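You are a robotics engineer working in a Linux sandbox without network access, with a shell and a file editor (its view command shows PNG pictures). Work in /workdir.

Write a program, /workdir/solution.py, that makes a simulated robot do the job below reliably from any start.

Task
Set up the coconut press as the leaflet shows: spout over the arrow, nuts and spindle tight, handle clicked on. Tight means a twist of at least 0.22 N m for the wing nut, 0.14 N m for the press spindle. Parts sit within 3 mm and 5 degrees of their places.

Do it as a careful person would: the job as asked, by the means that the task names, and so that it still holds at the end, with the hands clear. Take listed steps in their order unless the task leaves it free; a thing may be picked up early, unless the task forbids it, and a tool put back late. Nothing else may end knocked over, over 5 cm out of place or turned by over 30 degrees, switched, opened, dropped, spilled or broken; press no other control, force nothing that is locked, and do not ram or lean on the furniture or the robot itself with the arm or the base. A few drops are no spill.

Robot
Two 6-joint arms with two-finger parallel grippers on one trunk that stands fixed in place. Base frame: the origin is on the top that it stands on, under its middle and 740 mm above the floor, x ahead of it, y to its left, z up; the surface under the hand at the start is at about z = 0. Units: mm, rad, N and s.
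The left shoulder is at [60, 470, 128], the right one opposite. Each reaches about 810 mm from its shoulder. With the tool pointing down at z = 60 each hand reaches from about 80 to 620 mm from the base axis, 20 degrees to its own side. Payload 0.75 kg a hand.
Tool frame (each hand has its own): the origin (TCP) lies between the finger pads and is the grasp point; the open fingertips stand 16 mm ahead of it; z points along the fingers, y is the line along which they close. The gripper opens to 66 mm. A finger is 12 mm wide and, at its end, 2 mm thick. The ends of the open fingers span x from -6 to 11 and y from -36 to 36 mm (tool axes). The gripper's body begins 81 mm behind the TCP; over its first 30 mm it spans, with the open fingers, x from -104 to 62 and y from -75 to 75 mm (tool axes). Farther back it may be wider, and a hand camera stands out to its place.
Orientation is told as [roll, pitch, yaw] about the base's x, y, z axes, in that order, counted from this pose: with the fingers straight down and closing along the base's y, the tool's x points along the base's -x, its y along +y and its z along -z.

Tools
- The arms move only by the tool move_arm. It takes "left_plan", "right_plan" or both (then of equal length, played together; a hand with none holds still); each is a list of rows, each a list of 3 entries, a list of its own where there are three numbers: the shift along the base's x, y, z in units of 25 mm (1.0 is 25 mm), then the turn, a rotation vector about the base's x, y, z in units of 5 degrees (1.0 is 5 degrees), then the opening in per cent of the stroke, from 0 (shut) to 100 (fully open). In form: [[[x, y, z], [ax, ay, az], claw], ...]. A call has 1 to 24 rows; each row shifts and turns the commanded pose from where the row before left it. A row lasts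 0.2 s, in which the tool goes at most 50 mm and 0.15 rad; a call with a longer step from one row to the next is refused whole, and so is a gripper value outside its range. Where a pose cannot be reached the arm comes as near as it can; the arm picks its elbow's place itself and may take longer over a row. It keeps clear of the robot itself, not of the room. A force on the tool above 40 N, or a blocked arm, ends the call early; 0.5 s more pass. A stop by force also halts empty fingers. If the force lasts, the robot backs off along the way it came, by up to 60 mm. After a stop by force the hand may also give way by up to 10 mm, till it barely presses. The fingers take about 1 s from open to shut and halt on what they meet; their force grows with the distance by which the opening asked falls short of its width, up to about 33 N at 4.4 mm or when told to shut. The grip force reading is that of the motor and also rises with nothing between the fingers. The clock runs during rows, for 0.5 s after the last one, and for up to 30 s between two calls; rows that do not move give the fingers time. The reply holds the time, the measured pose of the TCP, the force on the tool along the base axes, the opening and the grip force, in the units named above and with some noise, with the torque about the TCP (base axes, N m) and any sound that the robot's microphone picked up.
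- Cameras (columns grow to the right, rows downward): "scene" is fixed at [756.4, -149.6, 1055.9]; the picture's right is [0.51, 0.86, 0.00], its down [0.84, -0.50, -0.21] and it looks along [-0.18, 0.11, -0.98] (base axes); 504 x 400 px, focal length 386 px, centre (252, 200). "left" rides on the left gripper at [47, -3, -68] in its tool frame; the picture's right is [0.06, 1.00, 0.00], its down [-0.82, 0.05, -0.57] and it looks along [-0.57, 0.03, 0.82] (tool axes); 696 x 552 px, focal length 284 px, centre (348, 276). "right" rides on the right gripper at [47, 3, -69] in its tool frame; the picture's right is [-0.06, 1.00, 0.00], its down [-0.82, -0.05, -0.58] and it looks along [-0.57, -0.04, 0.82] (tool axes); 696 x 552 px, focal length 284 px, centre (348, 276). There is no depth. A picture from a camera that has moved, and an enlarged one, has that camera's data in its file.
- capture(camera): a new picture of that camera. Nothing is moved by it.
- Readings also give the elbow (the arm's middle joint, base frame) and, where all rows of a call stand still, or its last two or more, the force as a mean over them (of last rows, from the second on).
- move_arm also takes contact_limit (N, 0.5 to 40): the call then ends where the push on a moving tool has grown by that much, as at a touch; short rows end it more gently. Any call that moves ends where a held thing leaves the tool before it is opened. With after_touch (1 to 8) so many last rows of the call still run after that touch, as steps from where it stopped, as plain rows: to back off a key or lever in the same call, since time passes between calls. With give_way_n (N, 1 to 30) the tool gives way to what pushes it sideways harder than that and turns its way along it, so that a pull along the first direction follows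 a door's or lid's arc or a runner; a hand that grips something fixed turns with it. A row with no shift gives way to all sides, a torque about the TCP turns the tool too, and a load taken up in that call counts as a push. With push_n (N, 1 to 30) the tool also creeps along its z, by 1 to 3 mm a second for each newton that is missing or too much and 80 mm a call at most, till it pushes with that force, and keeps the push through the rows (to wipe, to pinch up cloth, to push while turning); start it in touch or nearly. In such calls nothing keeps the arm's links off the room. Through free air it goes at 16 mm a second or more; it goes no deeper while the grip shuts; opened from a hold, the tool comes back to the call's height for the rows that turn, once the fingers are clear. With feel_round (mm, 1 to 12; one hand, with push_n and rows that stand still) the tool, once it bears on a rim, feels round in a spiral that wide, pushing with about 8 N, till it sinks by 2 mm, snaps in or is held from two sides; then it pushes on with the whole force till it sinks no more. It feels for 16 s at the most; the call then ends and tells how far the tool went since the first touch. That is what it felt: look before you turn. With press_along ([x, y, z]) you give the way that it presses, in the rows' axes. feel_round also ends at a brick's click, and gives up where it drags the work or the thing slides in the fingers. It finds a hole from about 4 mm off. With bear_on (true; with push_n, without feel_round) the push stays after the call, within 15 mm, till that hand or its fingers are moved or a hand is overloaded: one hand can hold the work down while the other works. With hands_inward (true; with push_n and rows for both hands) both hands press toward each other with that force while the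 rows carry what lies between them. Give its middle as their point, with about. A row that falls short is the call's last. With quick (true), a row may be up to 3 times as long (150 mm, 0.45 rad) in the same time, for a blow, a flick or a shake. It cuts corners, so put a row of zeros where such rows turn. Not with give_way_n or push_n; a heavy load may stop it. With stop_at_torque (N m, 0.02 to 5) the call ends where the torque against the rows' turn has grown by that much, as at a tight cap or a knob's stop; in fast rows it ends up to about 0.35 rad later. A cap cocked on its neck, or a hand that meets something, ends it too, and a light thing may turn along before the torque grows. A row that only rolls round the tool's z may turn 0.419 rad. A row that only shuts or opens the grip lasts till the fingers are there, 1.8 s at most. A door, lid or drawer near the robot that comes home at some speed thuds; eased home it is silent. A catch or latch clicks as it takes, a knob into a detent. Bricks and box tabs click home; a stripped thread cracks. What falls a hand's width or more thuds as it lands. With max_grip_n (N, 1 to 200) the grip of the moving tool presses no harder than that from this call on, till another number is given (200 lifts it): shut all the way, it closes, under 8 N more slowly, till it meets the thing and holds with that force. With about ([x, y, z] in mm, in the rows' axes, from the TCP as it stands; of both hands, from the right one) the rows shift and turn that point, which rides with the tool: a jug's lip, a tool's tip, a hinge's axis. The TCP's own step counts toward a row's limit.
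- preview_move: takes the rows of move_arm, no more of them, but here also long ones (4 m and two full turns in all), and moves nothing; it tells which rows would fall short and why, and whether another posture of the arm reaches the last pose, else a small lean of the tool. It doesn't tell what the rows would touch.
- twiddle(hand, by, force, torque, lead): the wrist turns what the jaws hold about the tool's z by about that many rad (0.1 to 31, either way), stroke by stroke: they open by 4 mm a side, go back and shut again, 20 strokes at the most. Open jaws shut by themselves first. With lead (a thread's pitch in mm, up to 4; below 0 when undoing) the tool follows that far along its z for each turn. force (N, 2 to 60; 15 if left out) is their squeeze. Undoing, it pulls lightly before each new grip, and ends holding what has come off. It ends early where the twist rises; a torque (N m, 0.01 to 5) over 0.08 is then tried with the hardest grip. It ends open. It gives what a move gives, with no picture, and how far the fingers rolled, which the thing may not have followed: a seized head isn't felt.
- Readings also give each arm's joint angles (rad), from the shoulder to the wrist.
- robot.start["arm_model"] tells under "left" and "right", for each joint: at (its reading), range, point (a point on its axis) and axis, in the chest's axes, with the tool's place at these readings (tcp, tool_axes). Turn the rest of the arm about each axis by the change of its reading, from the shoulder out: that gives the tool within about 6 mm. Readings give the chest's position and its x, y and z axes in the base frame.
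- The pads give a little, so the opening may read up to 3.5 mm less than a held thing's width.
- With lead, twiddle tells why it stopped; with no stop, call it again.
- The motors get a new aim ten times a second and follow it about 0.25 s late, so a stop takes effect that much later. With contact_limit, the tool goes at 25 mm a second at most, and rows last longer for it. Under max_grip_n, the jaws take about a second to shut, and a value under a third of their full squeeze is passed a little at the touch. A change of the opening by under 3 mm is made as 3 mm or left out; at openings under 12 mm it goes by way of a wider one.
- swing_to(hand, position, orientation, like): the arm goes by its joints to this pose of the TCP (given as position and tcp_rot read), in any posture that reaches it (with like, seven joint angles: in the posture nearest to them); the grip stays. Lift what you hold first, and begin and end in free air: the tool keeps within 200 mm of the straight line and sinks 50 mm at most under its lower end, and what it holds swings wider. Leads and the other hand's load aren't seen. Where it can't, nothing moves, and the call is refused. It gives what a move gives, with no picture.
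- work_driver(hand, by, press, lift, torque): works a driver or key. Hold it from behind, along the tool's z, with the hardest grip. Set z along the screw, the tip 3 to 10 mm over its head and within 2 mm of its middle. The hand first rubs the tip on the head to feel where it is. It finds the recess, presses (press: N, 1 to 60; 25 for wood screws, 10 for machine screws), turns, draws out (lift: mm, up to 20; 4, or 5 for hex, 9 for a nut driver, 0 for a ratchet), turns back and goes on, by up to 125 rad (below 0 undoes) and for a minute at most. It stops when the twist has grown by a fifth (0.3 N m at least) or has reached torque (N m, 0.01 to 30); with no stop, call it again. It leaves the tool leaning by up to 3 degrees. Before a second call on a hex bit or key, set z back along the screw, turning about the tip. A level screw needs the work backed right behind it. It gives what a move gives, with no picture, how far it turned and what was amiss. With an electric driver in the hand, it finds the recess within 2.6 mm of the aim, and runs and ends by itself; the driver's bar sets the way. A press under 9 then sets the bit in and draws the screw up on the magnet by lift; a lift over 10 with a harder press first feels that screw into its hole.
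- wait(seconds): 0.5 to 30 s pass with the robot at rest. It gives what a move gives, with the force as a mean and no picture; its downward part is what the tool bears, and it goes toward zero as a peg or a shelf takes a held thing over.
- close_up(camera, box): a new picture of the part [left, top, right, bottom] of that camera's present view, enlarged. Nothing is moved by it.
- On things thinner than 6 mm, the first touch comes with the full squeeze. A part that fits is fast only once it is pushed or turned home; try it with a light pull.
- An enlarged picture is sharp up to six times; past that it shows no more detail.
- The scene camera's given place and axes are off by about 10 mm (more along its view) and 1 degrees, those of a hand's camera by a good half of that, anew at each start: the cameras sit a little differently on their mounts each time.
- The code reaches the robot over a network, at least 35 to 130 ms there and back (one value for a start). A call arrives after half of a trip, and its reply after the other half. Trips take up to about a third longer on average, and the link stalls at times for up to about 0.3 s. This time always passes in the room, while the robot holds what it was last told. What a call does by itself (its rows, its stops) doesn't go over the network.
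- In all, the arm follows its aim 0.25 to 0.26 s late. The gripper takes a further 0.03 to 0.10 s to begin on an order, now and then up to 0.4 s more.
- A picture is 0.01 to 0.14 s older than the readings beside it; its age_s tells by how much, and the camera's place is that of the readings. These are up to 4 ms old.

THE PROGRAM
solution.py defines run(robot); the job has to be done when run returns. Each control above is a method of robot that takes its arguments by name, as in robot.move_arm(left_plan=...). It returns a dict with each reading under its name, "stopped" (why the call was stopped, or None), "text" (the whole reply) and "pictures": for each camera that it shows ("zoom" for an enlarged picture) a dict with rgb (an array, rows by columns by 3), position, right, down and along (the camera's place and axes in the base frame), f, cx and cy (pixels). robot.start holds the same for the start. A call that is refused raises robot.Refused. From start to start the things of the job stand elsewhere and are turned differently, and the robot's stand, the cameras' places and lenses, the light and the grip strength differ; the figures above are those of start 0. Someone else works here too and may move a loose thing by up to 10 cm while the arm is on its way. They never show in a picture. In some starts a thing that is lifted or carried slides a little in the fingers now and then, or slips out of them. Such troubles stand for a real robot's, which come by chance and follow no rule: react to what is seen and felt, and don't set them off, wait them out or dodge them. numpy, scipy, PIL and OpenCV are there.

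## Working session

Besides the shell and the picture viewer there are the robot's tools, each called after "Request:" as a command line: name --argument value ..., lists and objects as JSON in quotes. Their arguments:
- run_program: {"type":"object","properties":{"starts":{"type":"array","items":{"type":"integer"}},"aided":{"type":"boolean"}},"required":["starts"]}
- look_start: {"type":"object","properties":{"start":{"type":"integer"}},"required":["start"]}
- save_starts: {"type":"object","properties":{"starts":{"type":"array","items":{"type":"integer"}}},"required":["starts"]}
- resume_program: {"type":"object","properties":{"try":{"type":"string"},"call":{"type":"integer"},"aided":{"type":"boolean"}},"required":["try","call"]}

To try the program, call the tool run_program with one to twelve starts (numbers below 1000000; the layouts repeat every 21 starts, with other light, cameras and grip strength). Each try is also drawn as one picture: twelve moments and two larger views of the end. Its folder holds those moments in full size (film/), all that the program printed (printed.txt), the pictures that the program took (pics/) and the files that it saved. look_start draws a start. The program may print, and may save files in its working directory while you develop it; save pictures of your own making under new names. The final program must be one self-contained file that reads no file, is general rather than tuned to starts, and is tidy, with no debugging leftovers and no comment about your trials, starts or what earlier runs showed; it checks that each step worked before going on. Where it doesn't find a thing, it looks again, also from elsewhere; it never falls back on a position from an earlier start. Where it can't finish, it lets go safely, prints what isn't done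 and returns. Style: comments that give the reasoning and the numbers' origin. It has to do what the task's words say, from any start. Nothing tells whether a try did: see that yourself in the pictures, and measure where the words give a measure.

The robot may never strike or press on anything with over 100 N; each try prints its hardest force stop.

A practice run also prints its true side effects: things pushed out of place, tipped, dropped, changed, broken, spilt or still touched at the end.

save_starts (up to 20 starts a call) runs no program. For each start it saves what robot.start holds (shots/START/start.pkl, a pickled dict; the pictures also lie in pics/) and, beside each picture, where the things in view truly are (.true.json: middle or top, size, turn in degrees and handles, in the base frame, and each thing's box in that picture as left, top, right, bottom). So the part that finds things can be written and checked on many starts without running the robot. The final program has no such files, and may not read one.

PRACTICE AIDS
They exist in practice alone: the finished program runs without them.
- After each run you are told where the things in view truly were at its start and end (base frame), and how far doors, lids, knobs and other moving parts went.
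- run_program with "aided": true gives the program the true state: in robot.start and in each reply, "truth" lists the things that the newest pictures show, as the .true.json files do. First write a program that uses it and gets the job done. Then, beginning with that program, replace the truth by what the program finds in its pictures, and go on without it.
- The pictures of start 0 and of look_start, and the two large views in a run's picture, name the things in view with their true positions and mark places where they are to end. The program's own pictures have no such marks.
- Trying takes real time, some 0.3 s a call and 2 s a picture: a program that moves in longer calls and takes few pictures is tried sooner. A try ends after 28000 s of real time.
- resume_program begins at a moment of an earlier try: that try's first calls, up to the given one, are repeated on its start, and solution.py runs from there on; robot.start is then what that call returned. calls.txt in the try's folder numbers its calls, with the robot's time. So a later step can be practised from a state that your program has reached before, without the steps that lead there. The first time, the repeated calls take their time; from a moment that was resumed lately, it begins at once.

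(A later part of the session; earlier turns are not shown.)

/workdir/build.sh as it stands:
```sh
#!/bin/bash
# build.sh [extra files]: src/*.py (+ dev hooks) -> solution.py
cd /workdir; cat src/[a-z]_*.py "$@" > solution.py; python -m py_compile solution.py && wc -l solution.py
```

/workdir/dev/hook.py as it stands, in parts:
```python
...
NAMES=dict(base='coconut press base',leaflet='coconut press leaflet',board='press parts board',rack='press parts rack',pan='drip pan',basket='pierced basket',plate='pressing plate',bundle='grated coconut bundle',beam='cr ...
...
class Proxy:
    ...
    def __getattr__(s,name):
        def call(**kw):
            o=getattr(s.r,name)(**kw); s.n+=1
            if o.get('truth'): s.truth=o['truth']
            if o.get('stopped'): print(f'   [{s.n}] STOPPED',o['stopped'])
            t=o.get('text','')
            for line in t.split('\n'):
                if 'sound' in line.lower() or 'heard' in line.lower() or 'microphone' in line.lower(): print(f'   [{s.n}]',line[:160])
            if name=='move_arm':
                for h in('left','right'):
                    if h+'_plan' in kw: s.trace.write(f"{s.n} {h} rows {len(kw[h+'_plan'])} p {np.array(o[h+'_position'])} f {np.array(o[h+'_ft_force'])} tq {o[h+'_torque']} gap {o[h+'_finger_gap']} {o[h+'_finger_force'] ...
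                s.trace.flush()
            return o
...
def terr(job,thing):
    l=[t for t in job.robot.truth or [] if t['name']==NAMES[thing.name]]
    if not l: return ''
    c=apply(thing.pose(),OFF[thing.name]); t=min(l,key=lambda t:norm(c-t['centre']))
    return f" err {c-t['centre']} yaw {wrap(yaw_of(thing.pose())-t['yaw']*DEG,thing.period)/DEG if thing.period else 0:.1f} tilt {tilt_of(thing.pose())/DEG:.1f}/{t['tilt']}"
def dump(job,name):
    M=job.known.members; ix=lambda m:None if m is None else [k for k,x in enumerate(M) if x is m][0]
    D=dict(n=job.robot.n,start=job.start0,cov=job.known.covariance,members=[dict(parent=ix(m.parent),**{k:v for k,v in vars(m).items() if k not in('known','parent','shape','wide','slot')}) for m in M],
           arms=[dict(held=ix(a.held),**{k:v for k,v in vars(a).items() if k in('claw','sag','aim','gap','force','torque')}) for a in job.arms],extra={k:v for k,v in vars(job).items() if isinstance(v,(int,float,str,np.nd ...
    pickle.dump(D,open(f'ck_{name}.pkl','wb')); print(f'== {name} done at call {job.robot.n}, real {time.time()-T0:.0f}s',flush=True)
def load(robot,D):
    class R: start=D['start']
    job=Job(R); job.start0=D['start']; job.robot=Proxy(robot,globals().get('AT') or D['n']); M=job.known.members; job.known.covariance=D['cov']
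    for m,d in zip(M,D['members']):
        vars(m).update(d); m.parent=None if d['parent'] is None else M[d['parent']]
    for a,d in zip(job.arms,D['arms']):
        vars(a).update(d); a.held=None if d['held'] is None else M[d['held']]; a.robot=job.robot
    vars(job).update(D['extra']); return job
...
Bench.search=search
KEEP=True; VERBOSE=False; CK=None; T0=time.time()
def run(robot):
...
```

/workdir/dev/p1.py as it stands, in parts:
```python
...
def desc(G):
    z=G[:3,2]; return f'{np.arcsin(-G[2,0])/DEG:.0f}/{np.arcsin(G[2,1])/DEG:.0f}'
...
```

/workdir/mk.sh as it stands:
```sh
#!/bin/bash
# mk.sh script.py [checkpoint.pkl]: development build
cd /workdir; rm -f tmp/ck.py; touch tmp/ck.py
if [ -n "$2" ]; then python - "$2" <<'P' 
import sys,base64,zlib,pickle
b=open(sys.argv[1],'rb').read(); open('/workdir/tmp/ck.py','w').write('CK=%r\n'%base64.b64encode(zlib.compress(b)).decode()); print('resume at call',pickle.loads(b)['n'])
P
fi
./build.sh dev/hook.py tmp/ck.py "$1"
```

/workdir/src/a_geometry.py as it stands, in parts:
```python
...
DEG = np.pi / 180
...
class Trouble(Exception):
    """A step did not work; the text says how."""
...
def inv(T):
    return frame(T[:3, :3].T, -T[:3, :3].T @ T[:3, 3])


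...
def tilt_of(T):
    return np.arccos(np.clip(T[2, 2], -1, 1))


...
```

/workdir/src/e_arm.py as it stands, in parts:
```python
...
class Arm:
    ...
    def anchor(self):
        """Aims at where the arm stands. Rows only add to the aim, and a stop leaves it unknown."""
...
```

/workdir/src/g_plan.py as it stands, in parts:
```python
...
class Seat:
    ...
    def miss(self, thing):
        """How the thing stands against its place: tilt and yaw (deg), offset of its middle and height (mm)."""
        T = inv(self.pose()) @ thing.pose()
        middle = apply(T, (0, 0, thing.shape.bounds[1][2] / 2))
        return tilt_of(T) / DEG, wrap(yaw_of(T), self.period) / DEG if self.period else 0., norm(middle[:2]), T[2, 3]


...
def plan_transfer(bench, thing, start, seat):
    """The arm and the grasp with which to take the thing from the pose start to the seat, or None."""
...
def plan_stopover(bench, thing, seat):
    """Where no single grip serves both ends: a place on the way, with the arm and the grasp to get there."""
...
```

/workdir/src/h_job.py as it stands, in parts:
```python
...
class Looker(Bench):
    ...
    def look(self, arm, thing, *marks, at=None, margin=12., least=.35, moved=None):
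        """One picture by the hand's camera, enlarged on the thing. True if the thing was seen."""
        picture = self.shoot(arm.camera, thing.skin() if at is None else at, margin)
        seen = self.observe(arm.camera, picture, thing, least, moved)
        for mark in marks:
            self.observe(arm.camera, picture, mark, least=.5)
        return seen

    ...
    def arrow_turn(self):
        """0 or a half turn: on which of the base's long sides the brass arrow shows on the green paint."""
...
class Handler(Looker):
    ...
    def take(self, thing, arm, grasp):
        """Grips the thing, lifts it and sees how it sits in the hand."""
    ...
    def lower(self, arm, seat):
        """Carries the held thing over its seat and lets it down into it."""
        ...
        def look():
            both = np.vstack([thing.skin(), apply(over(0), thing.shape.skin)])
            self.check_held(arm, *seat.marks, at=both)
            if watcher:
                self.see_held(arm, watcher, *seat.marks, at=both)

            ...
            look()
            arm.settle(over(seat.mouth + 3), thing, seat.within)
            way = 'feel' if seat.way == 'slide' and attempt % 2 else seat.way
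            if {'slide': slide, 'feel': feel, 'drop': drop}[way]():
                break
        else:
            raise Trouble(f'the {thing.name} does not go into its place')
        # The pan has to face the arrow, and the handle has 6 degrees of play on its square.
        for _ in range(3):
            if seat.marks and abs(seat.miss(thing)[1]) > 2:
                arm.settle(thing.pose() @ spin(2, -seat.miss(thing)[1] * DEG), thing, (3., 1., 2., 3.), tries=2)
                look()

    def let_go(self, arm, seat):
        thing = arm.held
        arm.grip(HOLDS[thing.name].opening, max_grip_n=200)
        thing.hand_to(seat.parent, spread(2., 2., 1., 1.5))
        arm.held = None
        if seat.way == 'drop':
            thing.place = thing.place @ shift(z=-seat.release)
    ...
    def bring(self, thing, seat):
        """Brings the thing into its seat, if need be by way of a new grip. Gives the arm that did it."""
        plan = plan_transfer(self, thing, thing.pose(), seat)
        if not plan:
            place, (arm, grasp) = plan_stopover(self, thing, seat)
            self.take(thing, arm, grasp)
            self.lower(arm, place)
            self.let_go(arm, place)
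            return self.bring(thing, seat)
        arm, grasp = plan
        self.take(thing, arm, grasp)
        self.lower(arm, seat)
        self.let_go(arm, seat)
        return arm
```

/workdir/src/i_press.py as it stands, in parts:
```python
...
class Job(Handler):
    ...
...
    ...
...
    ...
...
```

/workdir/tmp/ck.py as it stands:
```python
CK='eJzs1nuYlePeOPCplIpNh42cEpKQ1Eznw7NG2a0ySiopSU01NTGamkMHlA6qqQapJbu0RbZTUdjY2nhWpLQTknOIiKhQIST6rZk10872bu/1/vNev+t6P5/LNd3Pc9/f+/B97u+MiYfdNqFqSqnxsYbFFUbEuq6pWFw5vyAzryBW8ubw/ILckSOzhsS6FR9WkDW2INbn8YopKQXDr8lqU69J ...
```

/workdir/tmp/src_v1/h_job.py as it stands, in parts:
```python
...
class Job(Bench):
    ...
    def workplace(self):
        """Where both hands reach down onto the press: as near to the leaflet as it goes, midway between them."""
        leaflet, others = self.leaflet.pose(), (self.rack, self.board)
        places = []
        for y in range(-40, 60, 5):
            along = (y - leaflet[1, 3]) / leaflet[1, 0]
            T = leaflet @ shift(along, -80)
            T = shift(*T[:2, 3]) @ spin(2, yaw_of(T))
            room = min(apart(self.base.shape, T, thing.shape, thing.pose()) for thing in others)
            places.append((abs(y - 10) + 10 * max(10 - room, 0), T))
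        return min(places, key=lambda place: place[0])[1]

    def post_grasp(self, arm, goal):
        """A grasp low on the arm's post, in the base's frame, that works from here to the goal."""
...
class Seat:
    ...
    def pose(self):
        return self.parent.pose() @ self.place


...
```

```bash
            if not self.sits(thing, seat) and self.watch(arm, thing, seat.marks):
                self.see_seated(arm, thing, seat, spread(1., 1., .7, 1.))
            if not self.sits(thing, seat):
                raise Trouble(f'the {thing.name} does not sit right')
        if seat.thread:
            self.screw(thing, seat)
        elif thing is self.handle:
            self.click(thing, seat)

    def seats(self, arrow):
        """The parts in the leaflet's order, each with its seat; the sizes are those of the shapes."""
        base, pan, basket, beam, spindle = self.base, self.pan, self.basket, self.beam, self.spindle
        floor = BASE_TOP + PAN_FLOOR
        studs = [shift(side * POST_X * np.sign(base.pose()[1, 0]), 0, SHOULDER_Z + BEAM_HIGH) for side in (-1, 1)]
        return [
            (pan, Seat([base], shift(z=BASE_TOP) @ spin(2, arrow), 2 * np.pi, 4.8, 150, (1., 1., .6))),
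            (basket, Seat([base, pan], shift(z=floor), 0, 5.5, 148, (1., 10., .6))),
            (self.bundle, Seat([base, basket, pan], shift(z=floor), 0, 70, 148, (2., 10., .8), 33, 'drop')),
            (self.plate, Seat([base, basket, pan], shift(z=floor + 55), 0, 15, 95, (1., 10., .5))),
            (beam, Seat([base], shift(z=SHOULDER_Z), np.pi, 27, 42, (.7, .3, .5), way='feel')),
            # A nut sinks 1.2 mm onto the stud's tip before its thread takes.
            *[(nut, Seat([base, beam], stud, 0, 9, 24, (1., 10., .7), 7.8, 'feel', NUT_THREAD))
              for nut, stud in zip(self.nuts, studs)],
            (spindle, Seat([beam, base], shift(z=-18.5), 0, 42.5, 52, (1., 10., .7), 11.5, thread=SPINDLE_THREAD)),
            # The handle's catch bears it 2 mm over the collar.
            (self.handle, Seat([spindle, beam], shift(z=74), np.pi / 2, 14, 26, (1., 1.5, .7), 2))]

    def persist(self, step, *arguments):
        """Does a step, and after a mishap tries again."""
        for attempt in range(5):
            try:
                if attempt:
                    self.recover()
                return step(*arguments)
            except Trouble as trouble:
                print(f'Mishap: {trouble}.')
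                last = trouble
        raise last

    def prepare(self):
        self.persist(self.survey)
        for arm in self.arms:
            self.persist(self.calibrate, arm)
        for thing in self.things:
            if not thing.found:
                self.persist(self.find, thing)
        self.persist(self.fetch_base)
        return self.persist(self.arrow_turn)


def run(robot):
    job = Job(robot)
    left = [job.pan, job.basket, job.bundle, job.plate, job.beam, *job.nuts, job.spindle, job.handle]
    try:
        for thing, seat in job.seats(job.prepare()):
            job.persist(job.mount, thing, seat)
            left.remove(thing)
        job.persist(job.park, *job.arms)
        print('The press is set up.')
    except Trouble as trouble:
        print(f"Gave up: {trouble}. Not done: {', '.join(thing.name for thing in left)}.")
        job.persist(job.recover)
E
cat > dev/p1.py <<'E'
from s1 import *
def truebench(s):
    st=pickle.load(open(f'../shots/{s}/start.pkl','rb')); r=R(); r.start=st; b=Job(r); TT={}
    for f in ('scene','left','right'):
        for x in json.load(open(f'../shots/{s}/pics/000_{f}.true.json'))['things']:
            l=TT.setdefault(x['name'],[])
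            if not any(norm(np.subtract(x['centre'],y['centre']))<3 for y in l): l.append(x)
    for t in b.things:
        l=TT.get(NAMES[t.name]); k=1 if t is b.nuts[1] else 0
        if not l or len(l)<=k: continue
        x=l[k]; t.place=shift(*x['centre'])@spin(2,x['yaw']*DEG)@shift(*-np.array(OFF[t.name])); t.found=True
    if not b.rack.found: b.rack.place=b.beam.pose()@shift(20,100,-29); b.rack.found=True
    if not b.board.found: b.board.place=shift(530,-235 if s!=2 else -275,0)@spin(2,np.pi/2); b.board.found=True
    for t,o in((b.nuts[0],(-85,-20,29)),(b.nuts[1],(-10,-20,29)),(b.spindle,(60,60,5)),(b.handle,(-50,80,29))): t.place=b.rack.pose()@shift(*o); t.found=True
    for a,y in zip(b.arms,(500,-500)): a.links.q=a.angles(shift(300,y,260)@pointing(0))
    return b
def desc(G):
    z=G[:3,2]; return f'{np.arcsin(-G[2,0])/DEG:.0f}/{np.arcsin(G[2,1])/DEG:.0f}'
if __name__=='__main__':
  for s in [int(a) for a in sys.argv[1:]] or range(20):
    b=truebench(s); t0=time.time(); B=b.workplace()
    room=min(apart(b.base.shape,between(b.base.pose(),B,k/10),t.shape,t.pose()) for k in range(11) for t in b.things if t is not b.base)
    b.base.place=B; out=f'{s} P0 {B[:2,3].round()} room {room:.0f}'
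    for t,seat in b.seats(0):
        t1=time.time(); p=plan_transfer(b,t,t.pose(),seat); out+=f' | {t.name[:4]} '
        if not p:
            try:
                place,p=plan_stopover(b,t,seat); out+=f'{p[0].side[0]}{desc(p[1])}>{place.pose()[:3,3].round()}{time.time()-t1:.0f}s>'; t.place=place.pose(); p=plan_transfer(b,t,t.pose(),seat)
            except Trouble: pass
        out+=(f'{p[0].side[0]}{desc(p[1])}' if p else 'NONE'); t.place=seat.pose()
        if seat.thread or t is b.handle:
            a=b.nearest(t.pose()[:3,3]); th=seat.thread
            T=b.upright(a,t,th.grip+seat.release,th.depth,th.stroke) if th else b.upright(a,t,20,0); out+=f' {a.side[0]}^{180-tilt_of(T)/DEG:.0f}'
    print(out,round(time.time()-t0),flush=True)
E
cd dev; (python p1.py 0 1 2 3 4 5 6 7 8 9 > ../tmp/pa.txt 2>&1 & python p1.py 10 11 12 13 14 15 16 17 18 19 > ../tmp/pb.txt 2>&1; wait); cat ../tmp/pa.txt ../tmp/pb.txt
```

```text
0 P0 [362.   9.] room 11 | pan r10/0 | bask r20/0 | bund r40/0>[500. -40.   0.]1s>r20/0 | plat r20/0 | beam l20/4 | wing l30/0 r^0 | wing l0/0 l^0 | spin l20/0 l^5 | hand l20/0 l^8 4
1 P0 [353.   7.] room 11 | pan r10/0 | bask r20/0 | bund r20/0 | plat r20/0 | beam l30/4 | wing l30/0 r^0 | wing l0/0 l^0 | spin l20/0 l^4 | hand l20/0 l^7 3
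2 P0 [349.  11.] room 11 | pan r0/0>[ 540. -240.   10.]5s>r10/0 | bask r20/0 | bund r20/0 | plat r20/0 | beam l30/0 | wing l30/0 r^0 | wing l0/0 l^0 | spin l20/0 l^2 | hand l20/0 l^6 8
3 P0 [387.  -8.] room 11 | pan r10/0 | bask r20/0 | bund r20/0 | plat r20/0 | beam l40/4 | wing l40/0 r^0 | wing l10/0 l^0 | spin l30/0 r^9 | hand l30/0 r^12 4
4 P0 [359.   0.] room 11 | pan r10/0 | bask r20/0 | bund r20/0 | plat r20/0 | beam l-10/-12 | wing l30/0 r^0 | wing l0/0 l^0 | spin l20/0 l^6 | hand l30/0 l^9 3
5 P0 [363.  11.] room 11 | pan r30/0>[ 340. -440.    0.]4s>r10/0 | bask r20/0 | bund r20/0 | plat r20/0 | beam l30/0 | wing l30/0 r^0 | wing l0/0 l^0 | spin l20/0 l^4 | hand l20/0 l^8 8
6 P0 [368.   9.] room 11 | pan r10/0 | bask r20/0 | bund r20/0 | plat r20/0 | beam l-20/-8 | wing l30/0 r^0 | wing l0/0 l^0 | spin l20/0 l^6 | hand l30/0 l^9 5
7 P0 [362.  18.] room 11 | pan r10/-5 | bask r20/0 | bund r20/0 | plat r30/0 | beam l30/0 | wing l30/0 r^0 | wing l0/0 l^0 | spin l20/0 l^2 | hand l20/0 l^6 4
8 P0 [345.   6.] room 11 | pan r10/0 | bask r20/0 | bund r50/0>[500.   0.   0.]1s>r20/0 | plat r20/0 | beam l20/0 | wing l40/0 r^0 | wing l0/0 l^0 | spin l20/0 l^3 | hand l20/0 l^7 3
9 P0 [364.  11.] room 11 | pan r10/0 | bask r20/0 | bund r20/0 | plat r30/0 | beam l30/0 | wing l40/0 r^0 | wing l0/0 l^0 | spin l20/0 l^4 | hand l20/0 l^8 3
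10 P0 [379.  18.] room 11 | pan r0/0>[ 460. -200.   10.]4s>r10/0 | bask r20/0 | bund r20/0 | plat r30/0 | beam l20/4 | wing l30/0 r^0 | wing l0/0 l^0 | spin l20/0 l^5 | hand l20/0 l^8 7
11 P0 [368.   9.] room 11 | pan r0/0>[ 460. -200.   10.]2s>r10/0 | bask r20/0 | bund l50/0>[500.  80.   0.]1s>l20/0 | plat r20/0 | beam l20/4 | wing l30/0 r^0 | wing l0/0 l^0 | spin l20/0 l^6 | hand l30/0 l^9 5
12 P0 [352.   4.] room 11 | pan r0/0 | bask r20/0 | bund r20/0 | plat r20/0 | beam l10/8 | wing l30/0 r^0 | wing l0/0 l^0 | spin l20/0 l^4 | hand l20/0 l^8 3
13 P0 [361.  16.] room 11 | pan r30/0>[ 300. -400.    0.]4s>r10/0 | bask r20/0 | bund r20/0 | plat r20/0 | beam l-20/-8 | wing l30/0 r^0 | wing l0/0 l^0 | spin l20/0 l^3 | hand l20/0 l^7 7
14 P0 [369.  18.] room 11 | pan r10/0 | bask r20/0 | bund r20/0 | plat r30/0 | beam l20/0 | wing l30/0 r^0 | wing l0/0 l^0 | spin l20/0 l^4 | hand l20/0 l^7 4
15 P0 [384.  10.] room 11 | pan r20/0>[ 300. -400.    0.]8s>r10/0 | bask r20/0 | bund r20/0 | plat r30/0 | beam l30/0 | wing l30/0 r^0 | wing l0/0 l^0 | spin l30/0 l^8 | hand l30/0 l^11 10
16 P0 [371.   7.] room 11 | pan r30/0>[540. -40.   0.]4s>r10/0 | bask r20/0 | bund r20/0 | plat r20/0 | beam l30/4 | wing l30/0 r^0 | wing l0/0 l^0 | spin l20/0 l^6 | hand l30/0 l^10 7
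17 P0 [380.  11.] room 11 | pan r30/0>[540. -40.   0.]5s>r10/0 | bask r20/0 | bund r20/0 | plat r30/0 | beam l30/4 | wing l40/0 r^0 | wing l0/0 l^0 | spin l20/0 l^7 | hand l30/0 l^10 8
18 P0 [362.  11.] room 11 | pan r40/0>[540.  40.   0.]7s>l10/0 | bask r20/0 | bund r20/0 | plat r20/0 | beam l20/4 | wing l30/0 r^0 | wing l0/0 l^0 | spin l20/0 l^4 | hand l20/0 l^8 10
19 P0 [364.  17.] room 11 | pan r20/0>[ 300. -400.    0.]3s>r10/0 | bask r20/0 | bund r20/0 | plat r30/0 | beam l20/8 | wing l30/0 r^0 | wing l0/0 l^0 | spin l20/0 l^3 | hand l20/0 l^7 5
```

```bash
cd /workdir && python - <<'E'
s=open('src/i_press.py').read()
s=s.replace('''        """Where both hands reach down onto the press: as near to the leaflet as it goes, midway between them."""''','''        """Where both hands reach the press: as near to the leaflet as it goes.

        Midway between the shoulders neither hand stands upright over the spindle; 30 mm to one
        side one nearly does. The left side is better, since the rack is there.
        """''')
s=s.replace("abs(y - 10) + 10 * max(10 - room, 0)","min(abs(y - 30), abs(y + 30) + 20) + 10 * max(10 - room, 0)")
open('src/i_press.py','w').write(s)
s=open('src/h_job.py').read()
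i=s.index("        plan = plan_transfer(self, thing, thing.pose(), seat)\n        if not plan:")
s=s[:i]+'''        for _ in range(3):
            plan = plan_transfer(self, thing, thing.pose(), seat)
            place, (arm, grasp) = (seat, plan) if plan else plan_stopover(self, thing, seat)
            self.take(thing, arm, grasp)
            self.lower(arm, place)
            self.let_go(arm, place)
            if place is seat:
                return arm
            self.look(arm, thing, margin=25)
        raise Trouble(f'no grip brings the {thing.name} to its place')
'''
open('src/h_job.py','w').write(s)
s=open('dev/p1.py').read()
s=s.replace("    b.base.place=B; out=f'{s} P0 {B[:2,3].round()} room {room:.0f}'","""    out=f'{s} P0 {B[:2,3].round()} room {room:.0f}'
    for a in b.arms:
        try: G=b.post_grasp(a,B); out+=f' z{G[2,3]:.0f}^{desc(G)}'
        except Trouble as e: out+=' NOPOST'
    b.base.place=B""")
open('dev/p1.py','w').write(s)
E
cd dev; (python p1.py 0 1 2 3 4 5 6 7 8 9 > ../tmp/pa.txt 2>&1 & python p1.py 10 11 12 13 14 15 16 17 18 19 > ../tmp/pb.txt 2>&1; wait); cat ../tmp/pa.txt ../tmp/pb.txt
```

```text
0 P0 [362.  29.] room 11 z57^50/0 z47^50/0 | pan r10/0 | bask r20/0 | bund r40/0>[500. -40.   0.]1s>r20/0 | plat r30/0 | beam l20/4 | wing l30/0 r^0 | wing l0/0 l^0 | spin l20/0 l^0 | hand l20/0 l^4 10
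1 P0 [354.  27.] room 11 z57^50/0 z67^40/0 | pan r10/0 | bask r20/0 | bund r20/0 | plat r30/0 | beam l30/4 | wing l30/0 r^0 | wing l0/0 l^0 | spin l20/0 l^0 | hand l20/0 l^3 7
2 P0 [348.  31.] room 11 z57^50/0 z47^50/0 | pan r0/0>[ 540. -240.   10.]6s>r10/0 | bask r20/0 | bund r20/0 | plat r30/0 | beam l30/0 | wing l20/0 r^0 | wing l0/0 l^0 | spin l20/0 l^0 | hand l10/0 l^1 13
3 P0 [386. -33.] room 11 z57^50/0 z47^50/0 | pan r10/0 | bask r10/0 | bund r20/0 | plat r10/0 | beam l40/4 | wing l40/0 r^0 | wing l10/0 l^0 | spin l30/0 r^3 | hand l40/0 r^7 6
4 P0 [362.  20.] room 11 z57^50/0 z67^40/0 | pan r10/0 | bask r20/0 | bund r20/0 | plat r20/0 | beam l-10/-12 | wing l30/0 r^0 | wing l0/0 l^0 | spin l20/0 l^2 | hand l20/0 l^6 5
5 P0 [363.  26.] room 11 z57^50/0 z67^40/0 | pan r30/0>[ 340. -440.    0.]6s>r10/0 | bask r20/0 | bund r20/0 | plat r30/0 | beam l30/0 | wing l30/0 r^0 | wing l0/0 l^0 | spin l20/0 l^1 | hand l20/0 l^5 12
6 P0 [369.  29.] room 11 z57^50/0 z47^50/0 | pan r10/0 | bask r20/0 | bund r20/0 | plat r30/0 | beam l-20/-8 | wing l30/0 r^0 | wing l0/0 l^0 | spin l20/0 l^1 | hand l20/0 l^5 7
7 P0 [360.  38.] room 11 z67^40/0 z47^50/0 | pan r10/-5 | bask r20/0 | bund r20/0 | plat r30/0 | beam l30/0 | wing l20/0 r^0 | wing l0/0 l^0 | spin l20/0 l^0 | hand l10/0 l^1 10
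8 P0 [346.  26.] room 11 z57^50/0 z67^40/0 | pan r10/0 | bask r20/0 | bund r50/0>[500.   0.   0.]1s>r20/0 | plat r20/0 | beam l20/0 | wing l30/0 r^0 | wing l0/0 l^0 | spin l20/0 l^0 | hand l20/0 l^2 8
9 P0 [363.  31.] room 11 z57^50/0 z47^50/0 | pan r10/0 | bask r20/0 | bund r20/0 | plat r30/0 | beam l30/0 | wing l30/0 r^0 | wing l0/0 l^0 | spin l20/0 l^0 | hand l20/0 l^4 9
10 P0 [377.  38.] room 11 z57^50/0 z67^40/0 | pan r0/0>[ 460. -200.   10.]5s>r10/-5 | bask r20/-5 | bund r40/0>[540.  40.   0.]9s>l20/0 | plat r30/0 | beam l20/4 | wing l30/0 r^1 | wing l0/0 l^0 | spin l20/0 l^0 | hand l20/0 l^4 24
11 P0 [369.  29.] room 11 z57^50/0 z47^50/0 | pan r0/0>[ 460. -200.   10.]2s>r10/0 | bask r20/0 | bund l50/0>[500.  80.   0.]1s>l20/0 | plat r30/0 | beam l20/4 | wing l30/0 r^0 | wing l0/0 l^0 | spin l20/0 l^1 | hand l20/0 l^5 10
12 P0 [353.  24.] room 11 z57^50/0 z67^40/0 | pan r10/0 | bask r20/0 | bund r20/0 | plat r20/0 | beam l10/8 | wing l30/0 r^0 | wing l0/0 l^0 | spin l20/0 l^0 | hand l20/0 l^4 6
13 P0 [360.  36.] room 11 z57^50/0 z47^50/0 | pan r30/0>[ 300. -400.    0.]3s>r10/0 | bask r20/0 | bund r20/0 | plat r30/0 | beam l0/12 | wing l20/0 r^0 | wing l0/0 l^0 | spin l20/0 l^0 | hand l20/0 l^2 9
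14 P0 [366.  38.] room 11 z67^40/0 z47^50/0 | pan r10/0 | bask r20/-5 | bund r40/0>[540.  40.   0.]8s>l20/0 | plat r30/0 | beam l20/0 | wing l20/0 r^0 | wing l0/0 l^0 | spin l20/0 l^0 | hand l20/0 l^3 17
15 P0 [384.  30.] room 11 z57^50/0 z67^40/0 | pan r20/0>[ 300. -400.    0.]8s>r10/-5 | bask r20/-5 | bund r40/0>[540.  40.   0.]4s>l20/0 | plat r30/0 | beam l30/0 | wing l30/0 r^0 | wing l0/0 l^0 | spin l20/0 l^3 | hand l20/0 l^7 23
16 P0 [372.  27.] room 11 z57^50/0 z48^60/0 | pan r30/0>[540. -40.   0.]5s>r10/0 | bask r20/0 | bund r20/0 | plat r40/0 | beam l30/4 | wing l30/0 r^0 | wing l0/0 l^0 | spin l20/0 l^2 | hand l20/0 l^6 14
17 P0 [379.  31.] room 11 z57^50/0 z47^50/0 | pan r30/0>[540. -40.   0.]4s>r10/0 | bask r30/0 | bund r40/0>[540.  40.   0.]9s>l20/0 | plat r30/0 | beam l30/4 | wing l30/0 r^0 | wing l0/0 l^0 | spin l20/0 l^2 | hand l20/0 l^6 20
18 P0 [363.  26.] room 11 z57^50/0 z67^40/0 | pan r40/0>[540.  40.   0.]6s>l10/0 | bask r20/0 | bund r20/0 | plat r30/0 | beam l20/4 | wing l30/0 r^0 | wing l0/0 l^0 | spin l20/0 l^1 | hand l20/0 l^5 12
19 P0 [362.  37.] room 11 z57^50/0 z47^50/0 | pan r20/0>[ 300. -400.    0.]4s>r10/0 | bask r20/0 | bund r20/0 | plat r30/0 | beam l20/8 | wing l20/0 r^0 | wing l0/0 l^0 | spin l20/0 l^0 | hand l20/0 l^2 9
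```

```bash
cd /workdir && df -h . | tail -1; du -sh runs; python - <<'E'
s=open('src/i_press.py').read()
s=s.replace("min(abs(y - 30), abs(y + 30) + 20) + 10 * max(10 - room, 0)","min(abs(T[1, 3] - 25), abs(T[1, 3] + 25) + 20) + 10 * max(10 - room, 0)").replace("30 mm to one","25 mm to one")
s=s.replace("(2., 10., .8), 33, 'drop')","(2., 10., .8), 34, 'drop')")
open('src/i_press.py','w').write(s)
s=open('dev/hook.py').read()
s=s.replace("if k in('claw','sag','aim','gap','force','torque')","if k in('claw','sag','aim','gap','force','twist','sounds')")
i=s.index("KEEP=True; VERBOSE")
s=s[:i]+'''def wrap_method(cls,name,before=None,after=None):
    f=getattr(cls,name)
    def g(self,*a,**k):
        if before: before(self,*a,**k)
        r=f(self,*a,**k)
        if after: after(self,r,*a,**k)
        return r
    setattr(cls,name,g)
SEAT=None
def fm(seat,t): return 'tilt %.1f yaw %.1f off %.1f h %.1f'%seat.miss(t)+f' xy {(inv(seat.pose())@t.pose())[:2,3]}'
def tmiss(j,t):
    l=[x for x in j.robot.truth or [] if x['name']==NAMES[t.name]]; b=[x for x in j.robot.truth or [] if x['name']==NAMES['base']]
    if not l or not b: return ''
    x=min(l,key=lambda x:norm(t.pose()[:3,3]-x['centre'])); return f" TRUE rel {np.subtract(x['centre'],b[0]['centre'])+(0,0,80)} yaw {x['yaw']-b[0]['yaw']} tilt {x['tilt']}"
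def _lower(j,arm,seat):
    global SEAT; SEAT=seat
    if not seat.marks: print('   to free place',seat.pose()[:3,3])
wrap_method(Handler,'lower',_lower)
def _take(j,t,arm,G):
    global SEAT; SEAT=None; print(f'[{j.robot.n}] take {t.name} {arm.side} lean {np.arcsin(-G[2,0])/DEG:.0f}/{np.arcsin(G[2,1])/DEG:.0f} at {t.pose()[:3,3]}')
wrap_method(Handler,'take',_take,lambda j,r,t,arm,G:print('   gap',arm.gap,j.robot.last[arm.side+'_finger_force']))
wrap_method(Handler,'see_held',None,lambda j,r,arm,eye,*a,**k:SEAT and print(f'   [{j.robot.n}] {eye.side[0]} {fm(SEAT,arm.held)} f {arm.force}'))
wrap_method(Job,'see_seated',None,lambda j,r,arm,t,seat,d:print(f'   [{j.robot.n}] SEATED {t.name} {fm(seat,t)}{tmiss(j,t)}'))
wrap_method(Job,'stroke',None,lambda j,r,arm,th,drags:print(f'   [{j.robot.n}] stroke {r} q5 {arm.links.q[5]:.2f} lean {180-tilt_of(arm.pose())/DEG:.0f} drag {drags[-1] if drags else 0:.2f} gap {arm.gap} f {arm.force}'))
wrap_method(Arm,'roll',None,lambda a,r,angle,*x,**k:angle==.05 and print(f'      creep {a.links.q[5]:.3f} twist {a.twist:.2f} gap {a.gap}'))
wrap_method(Arm,'press',None,lambda a,r,F,*x,**k:print(f'   [{a.robot.n}] pressed {F} {k}'))
wrap_method(Looker,'find',lambda j,t:print(f'[{j.robot.n}] find {t.name}'),lambda j,r,t:print('   found',t.pose()[:3,3],terr(j,t)))
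wrap_method(Handler,'recover',lambda j:print(f'[{j.robot.n}] recover'))
wrap_method(Job,'fetch_base',lambda j:print(f'[{j.robot.n}] fetch_base'),lambda j,r:print('   base at',j.base.pose()[:3,3],terr(j,j.base)))
def standard(job,upto=99):
    if CK:
        for a in job.arms:
            if not a.held: a.anchor()
    if not hasattr(job,'arrow'):
        job.arrow=float(job.prepare()); job.done=0; print('arrow',job.arrow); dump(job,'0prep')
    for k,(thing,seat) in enumerate(job.seats(job.arrow)):
        if k<job.done or k>=upto: continue
        job.persist(job.mount,thing,seat); job.done=k+1; dump(job,f"{k+1}{thing.name.split()[-1]}")
    job.persist(job.park,*job.arms); print('ALL DONE')
script=standard
KEEP=True; VERBOSE=False; CK=None; T0=time.time()
def run(robot):
    if CK: job=load(robot,pickle.loads(zlib.decompress(base64.b64decode(CK))))
    else:
        job=Job(Proxy(robot)); job.start0={k:v for k,v in robot.start.items() if k!='truth'}
        job.start0['pictures']={c:{**p,'rgb':np.zeros_like(p['rgb'])} for c,p in robot.start['pictures'].items()}
    try: script(job)
    except Exception:
        traceback.print_exc(file=__import__('sys').stdout); dump(job,'fail')
'''
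s=s.replace("o=getattr(s.r,name)(**kw); s.n+=1","o=getattr(s.r,name)(**kw); s.n+=1\n            if 'left_position' in o: s.last=o")
s=s.replace("print(f'== {name} done at call {job.robot.n}, real {time.time()-T0:.0f}s',flush=True)","print(f\"== {name} done at call {job.robot.n}, sim {job.robot.last['time']:.0f}s real {time.time()-T0:.0f}s\",flush=True)")
s=s.replace("if o.get('stopped'): print(f'   [{s.n}] STOPPED',o['stopped'])","if o.get('stopped'): print(f'   [{s.n}] STOPPED',o['stopped'][:170])\n            if 'out of reach' in o.get('text',''): print(f'   [{s.n}] OUT OF REACH')")
open('dev/hook.py','w').write(s)
E
cat > dev/r8.py <<'E'
def script(j):
    j.arrow=0.; j.done=2; print('arrow',j.arrow_turn() if False else '')
    standard(j,4)
E
echo "" > dev/r0.py; ./mk.sh dev/r8.py runs/016_start1/ck_basket.pkl
```

```text
/dev/vda        252G  2.6G   79G   4% /
1.1G	runs
resume at call 142
1968 solution.py
```

Request:
resume_program --try "016_start1" --call 142 --aided true

```text
start 1: the program ran to its end; ended at 409 s after 60 calls; force stops 0; side effects: none; picture: runs/032_start1/film.png
truly, at the start (base frame, mm): coconut press base middle [530.0, 59.0, 80.0], turned 88.0 degrees; drip pan middle [599.0, -180.0, 23.0], turned 90.0 degrees; pierced basket middle [399.0, -335.0, 45.0], turned -38.0 degrees; grated coconut bundle middle [646.0, -292.0, 38.0], turned 78.0 degrees; pressing plate middle [527.0, -306.0, 28.0], turned 15.0 degrees; cross beam middle [656.0, 329.0, 41.0], turned 92.0 degrees; wing nut middle [578.0, 262.0, 40.0], turned 92.0 degrees; wing nut middle [576.0, 336.0, 40.0], turned 92.0 degrees; press spindle middle [493.0, 404.0, 49.0], turned 92.0 degrees; red press handle middle [477.0, 293.0, 37.0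], turned 92.0 degrees; coconut press leaflet middle [178.0, 41.0, 133.0], turned 88.0 degrees; press parts rack middle [555.0, 346.0, 15.0], turned 92.0 degrees; press parts board middle [530.0, -235.0, 5.0], turned 90.0 degrees
truly, at the end (base frame, mm): coconut press base middle [349.0, 13.0, 80.0], turned 88.0 degrees; drip pan middle [364.0, 11.0, 31.0], turned 87.0 degrees; pierced basket middle [338.0, 5.0, 57.0], turned 57.0 degrees; grated coconut bundle middle [342.0, 5.0, 50.0], turned 101.0 degrees; pressing plate middle [527.0, -306.0, 28.0], turned 15.0 degrees; cross beam middle [656.0, 329.0, 41.0], turned 92.0 degrees; wing nut middle [578.0, 262.0, 40.0], turned 92.0 degrees; wing nut middle [576.0, 336.0, 40.0], turned 92.0 degrees; press spindle middle [493.0, 404.0, 49.0], turned 92.0 degrees; red press handle middle [477.0, 293.0, 37.0], turned 92.0 degrees; press parts rack middle [555.0, 346.0, 15.0], turned 92.0 degrees; press parts board middle [530.0, -235.0, 5.0], turned 90.0 degrees
ilt 0.0/0
[160] take bundle right lean 20/0 at [ 606.4 -240.7   10. ]
   [164] right sees bundle 0.66 n174 moved [-0.5 -0.   0. ] [ 1.2 -1.4 -1.4] err [-1.6 -3.6 -1.2] yaw 0.0 tilt 0.3/0
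   gap 55.5 6.7
   [173] r tilt 0.2 yaw 0.0 off 1.5 h 145.6 xy [-0.1  1.5] f [ 0.6  0.8 -2.8]
   [176] r tilt 0.4 yaw 0.0 off 0.7 h 77.5 xy [ 0.6 -0.1] f [ 0.5  3.1 -0.1]
   [179] r tilt 0.8 yaw 0.0 off 1.8 h 37.4 xy [-1.7 -1. ] f [1.1 0.2 0.6]
   [187] r tilt 1.2 yaw 0.0 off 0.4 h 33.2 xy [-0.2  0.6] f [ 2.8  4.4 -1.6]
   [190] right sees bundle 0.46 n73 moved [ 1.7 -0.5  0. ] [-7.  -4.3 -2. ] err [-1.   1.1 -6.1] yaw 0.0 tilt 4.0/6
   [190] right sees basket 0.06 n277 NO moved [-0.3 -0.1  0. ] [-0.2  0.4 -0.3] err [  7.6  12.6 -37.1] yaw 0.0 tilt 0.2/0
   [190] right sees pan 0.53 n271 moved [-0.2 -0.2 -0.1] [ 0.3 -0.3  0.1] err [-3.4 -4.   0.4] yaw 0.2 tilt 0.2/0
   [190] SEATED bundle tilt 4.0 yaw 0.0 off 8.8 h -3.5 xy [-5.7  4.6] TRUE rel [ -7. -12.  52.] yaw 14.0 tilt 6
   [192] right sees bundle 0.60 n140 moved [-2.2  1.2  0. ] [-2.5  0.   1.4] err [-2.6 -3.2 -3.5] yaw 0.0 tilt 1.7/0
   [192] right sees basket 0.16 n287 NO moved [-0.3 -0.1  0. ] [-0.2  0.3 -0.1] err [ 8.5  4.6 -0.1] yaw 0.0 tilt 0.2/0
   [192] SEATED bundle tilt 1.6 yaw 0.0 off 9.7 h -2.1 xy [-6.7  6.5] TRUE rel [-7. -8. 50.] yaw 13.0 tilt 0
Mishap: the bundle does not sit right.
[192] recover
Mishap: the bundle is out of reach.
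[198] recover
Mishap: the bundle is out of reach.
[200] recover
Mishap: the bundle is out of reach.
Traceback (most recent call last):
  File "solution.py", line 1962, in run
    try: script(job)
         ~~~~~~^^^^^
  File "solution.py", line 1968, in script
    standard(j,4)
    ~~~~~~~~^^^^^
  File "solution.py", line 1953, in standard
    job.persist(job.mount,thing,seat); job.done=k+1; dump(job,f"{k+1}{thing.name.split()[-1]}")
    ~~~~~~~~~~~^^^^^^^^^^^^^^^^^^^^^^
  File "solution.py", line 1822, in persist
    raise last
  File "solution.py", line 1818, in persist
    return step(*arguments)
  File "solution.py", line 1783, in mount
    arm = self.bring(thing, seat)
  File "solution.py", line 1561, in bring
    place, (arm, grasp) = (seat, plan) if plan else plan_stopover(self, thing, seat)
                                                    ~~~~~~~~~~~~~^^^^^^^^^^^^^^^^^^^
  File "solution.py", line 1241, in plan_stopover
    raise Trouble(f'the {thing.name} is out of reach')
<run_path>.Trouble: the bundle is out of reach
== fail done at call 202, sim 409s real 580s
```

```bash
cd /workdir && cat runs/032_start1/printed.txt | cut -c1-200
```

```text
arrow 
[144] take bundle right lean 20/0 at [ 642.9 -294.4   10. ]
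   [149] right sees bundle 0.59 n172 moved [0.4 0.  0. ] [ 1.2 -2.1 -2.2] err [-2.1 -4.5 -1.4] yaw 0.0 tilt 0.2/0
   [153] right sees bundle 0.23 n173 NO moved [-0.2 -0.2 -0. ] [-6.2  6.5  0.1] err [ 34.9 -58.5  -1.4] yaw 0.0 tilt 0.2/0
Mishap: the bundle is not where it was.
[153] recover
[159] find bundle
   found [ 606.4 -240.7   10. ]  err [-2.6 -2.7 -0.5] yaw 0.0 tilt 0.0/0
[160] take bundle right lean 20/0 at [ 606.4 -240.7   10. ]
   [164] right sees bundle 0.66 n174 moved [-0.5 -0.   0. ] [ 1.2 -1.4 -1.4] err [-1.6 -3.6 -1.2] yaw 0.0 tilt 0.3/0
   gap 55.5 6.7
   [173] r tilt 0.2 yaw 0.0 off 1.5 h 145.6 xy [-0.1  1.5] f [ 0.6  0.8 -2.8]
   [176] r tilt 0.4 yaw 0.0 off 0.7 h 77.5 xy [ 0.6 -0.1] f [ 0.5  3.1 -0.1]
   [179] r tilt 0.8 yaw 0.0 off 1.8 h 37.4 xy [-1.7 -1. ] f [1.1 0.2 0.6]
   [187] r tilt 1.2 yaw 0.0 off 0.4 h 33.2 xy [-0.2  0.6] f [ 2.8  4.4 -1.6]
   [190] right sees bundle 0.46 n73 moved [ 1.7 -0.5  0. ] [-7.  -4.3 -2. ] err [-1.   1.1 -6.1] yaw 0.0 tilt 4.0/6
   [190] right sees basket 0.06 n277 NO moved [-0.3 -0.1  0. ] [-0.2  0.4 -0.3] err [  7.6  12.6 -37.1] yaw 0.0 tilt 0.2/0
   [190] right sees pan 0.53 n271 moved [-0.2 -0.2 -0.1] [ 0.3 -0.3  0.1] err [-3.4 -4.   0.4] yaw 0.2 tilt 0.2/0
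   [190] SEATED bundle tilt 4.0 yaw 0.0 off 8.8 h -3.5 xy [-5.7  4.6] TRUE rel [ -7. -12.  52.] yaw 14.0 tilt 6
   [192] right sees bundle 0.60 n140 moved [-2.2  1.2  0. ] [-2.5  0.   1.4] err [-2.6 -3.2 -3.5] yaw 0.0 tilt 1.7/0
   [192] right sees basket 0.16 n287 NO moved [-0.3 -0.1  0. ] [-0.2  0.3 -0.1] err [ 8.5  4.6 -0.1] yaw 0.0 tilt 0.2/0
   [192] SEATED bundle tilt 1.6 yaw 0.0 off 9.7 h -2.1 xy [-6.7  6.5] TRUE rel [-7. -8. 50.] yaw 13.0 tilt 0
Mishap: the bundle does not sit right.
[192] recover
Mishap: the bundle is out of reach.
[198] recover
Mishap: the bundle is out of reach.
[200] recover
Mishap: the bundle is out of reach.
Traceback (most recent call last):
  File "solution.py", line 1962, in run
    try: script(job)
         ~~~~~~^^^^^
  File "solution.py", line 1968, in script
    standard(j,4)
    ~~~~~~~~^^^^^
  File "solution.py", line 1953, in standard
    job.persist(job.mount,thing,seat); job.done=k+1; dump(job,f"{k+1}{thing.name.split()[-1]}")
    ~~~~~~~~~~~^^^^^^^^^^^^^^^^^^^^^^
  File "solution.py", line 1822, in persist
    raise last
  File "solution.py", line 1818, in persist
    return step(*arguments)
  File "solution.py", line 1783, in mount
    arm = self.bring(thing, seat)
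  File "solution.py", line 1561, in bring
    place, (arm, grasp) = (seat, plan) if plan else plan_stopover(self, thing, seat)
                                                    ~~~~~~~~~~~~~^^^^^^^^^^^^^^^^^^^
  File "solution.py", line 1241, in plan_stopover
    raise Trouble(f'the {thing.name} is out of reach')
<run_path>.Trouble: the bundle is out of reach
== fail done at call 202, sim 409s real 580s
```

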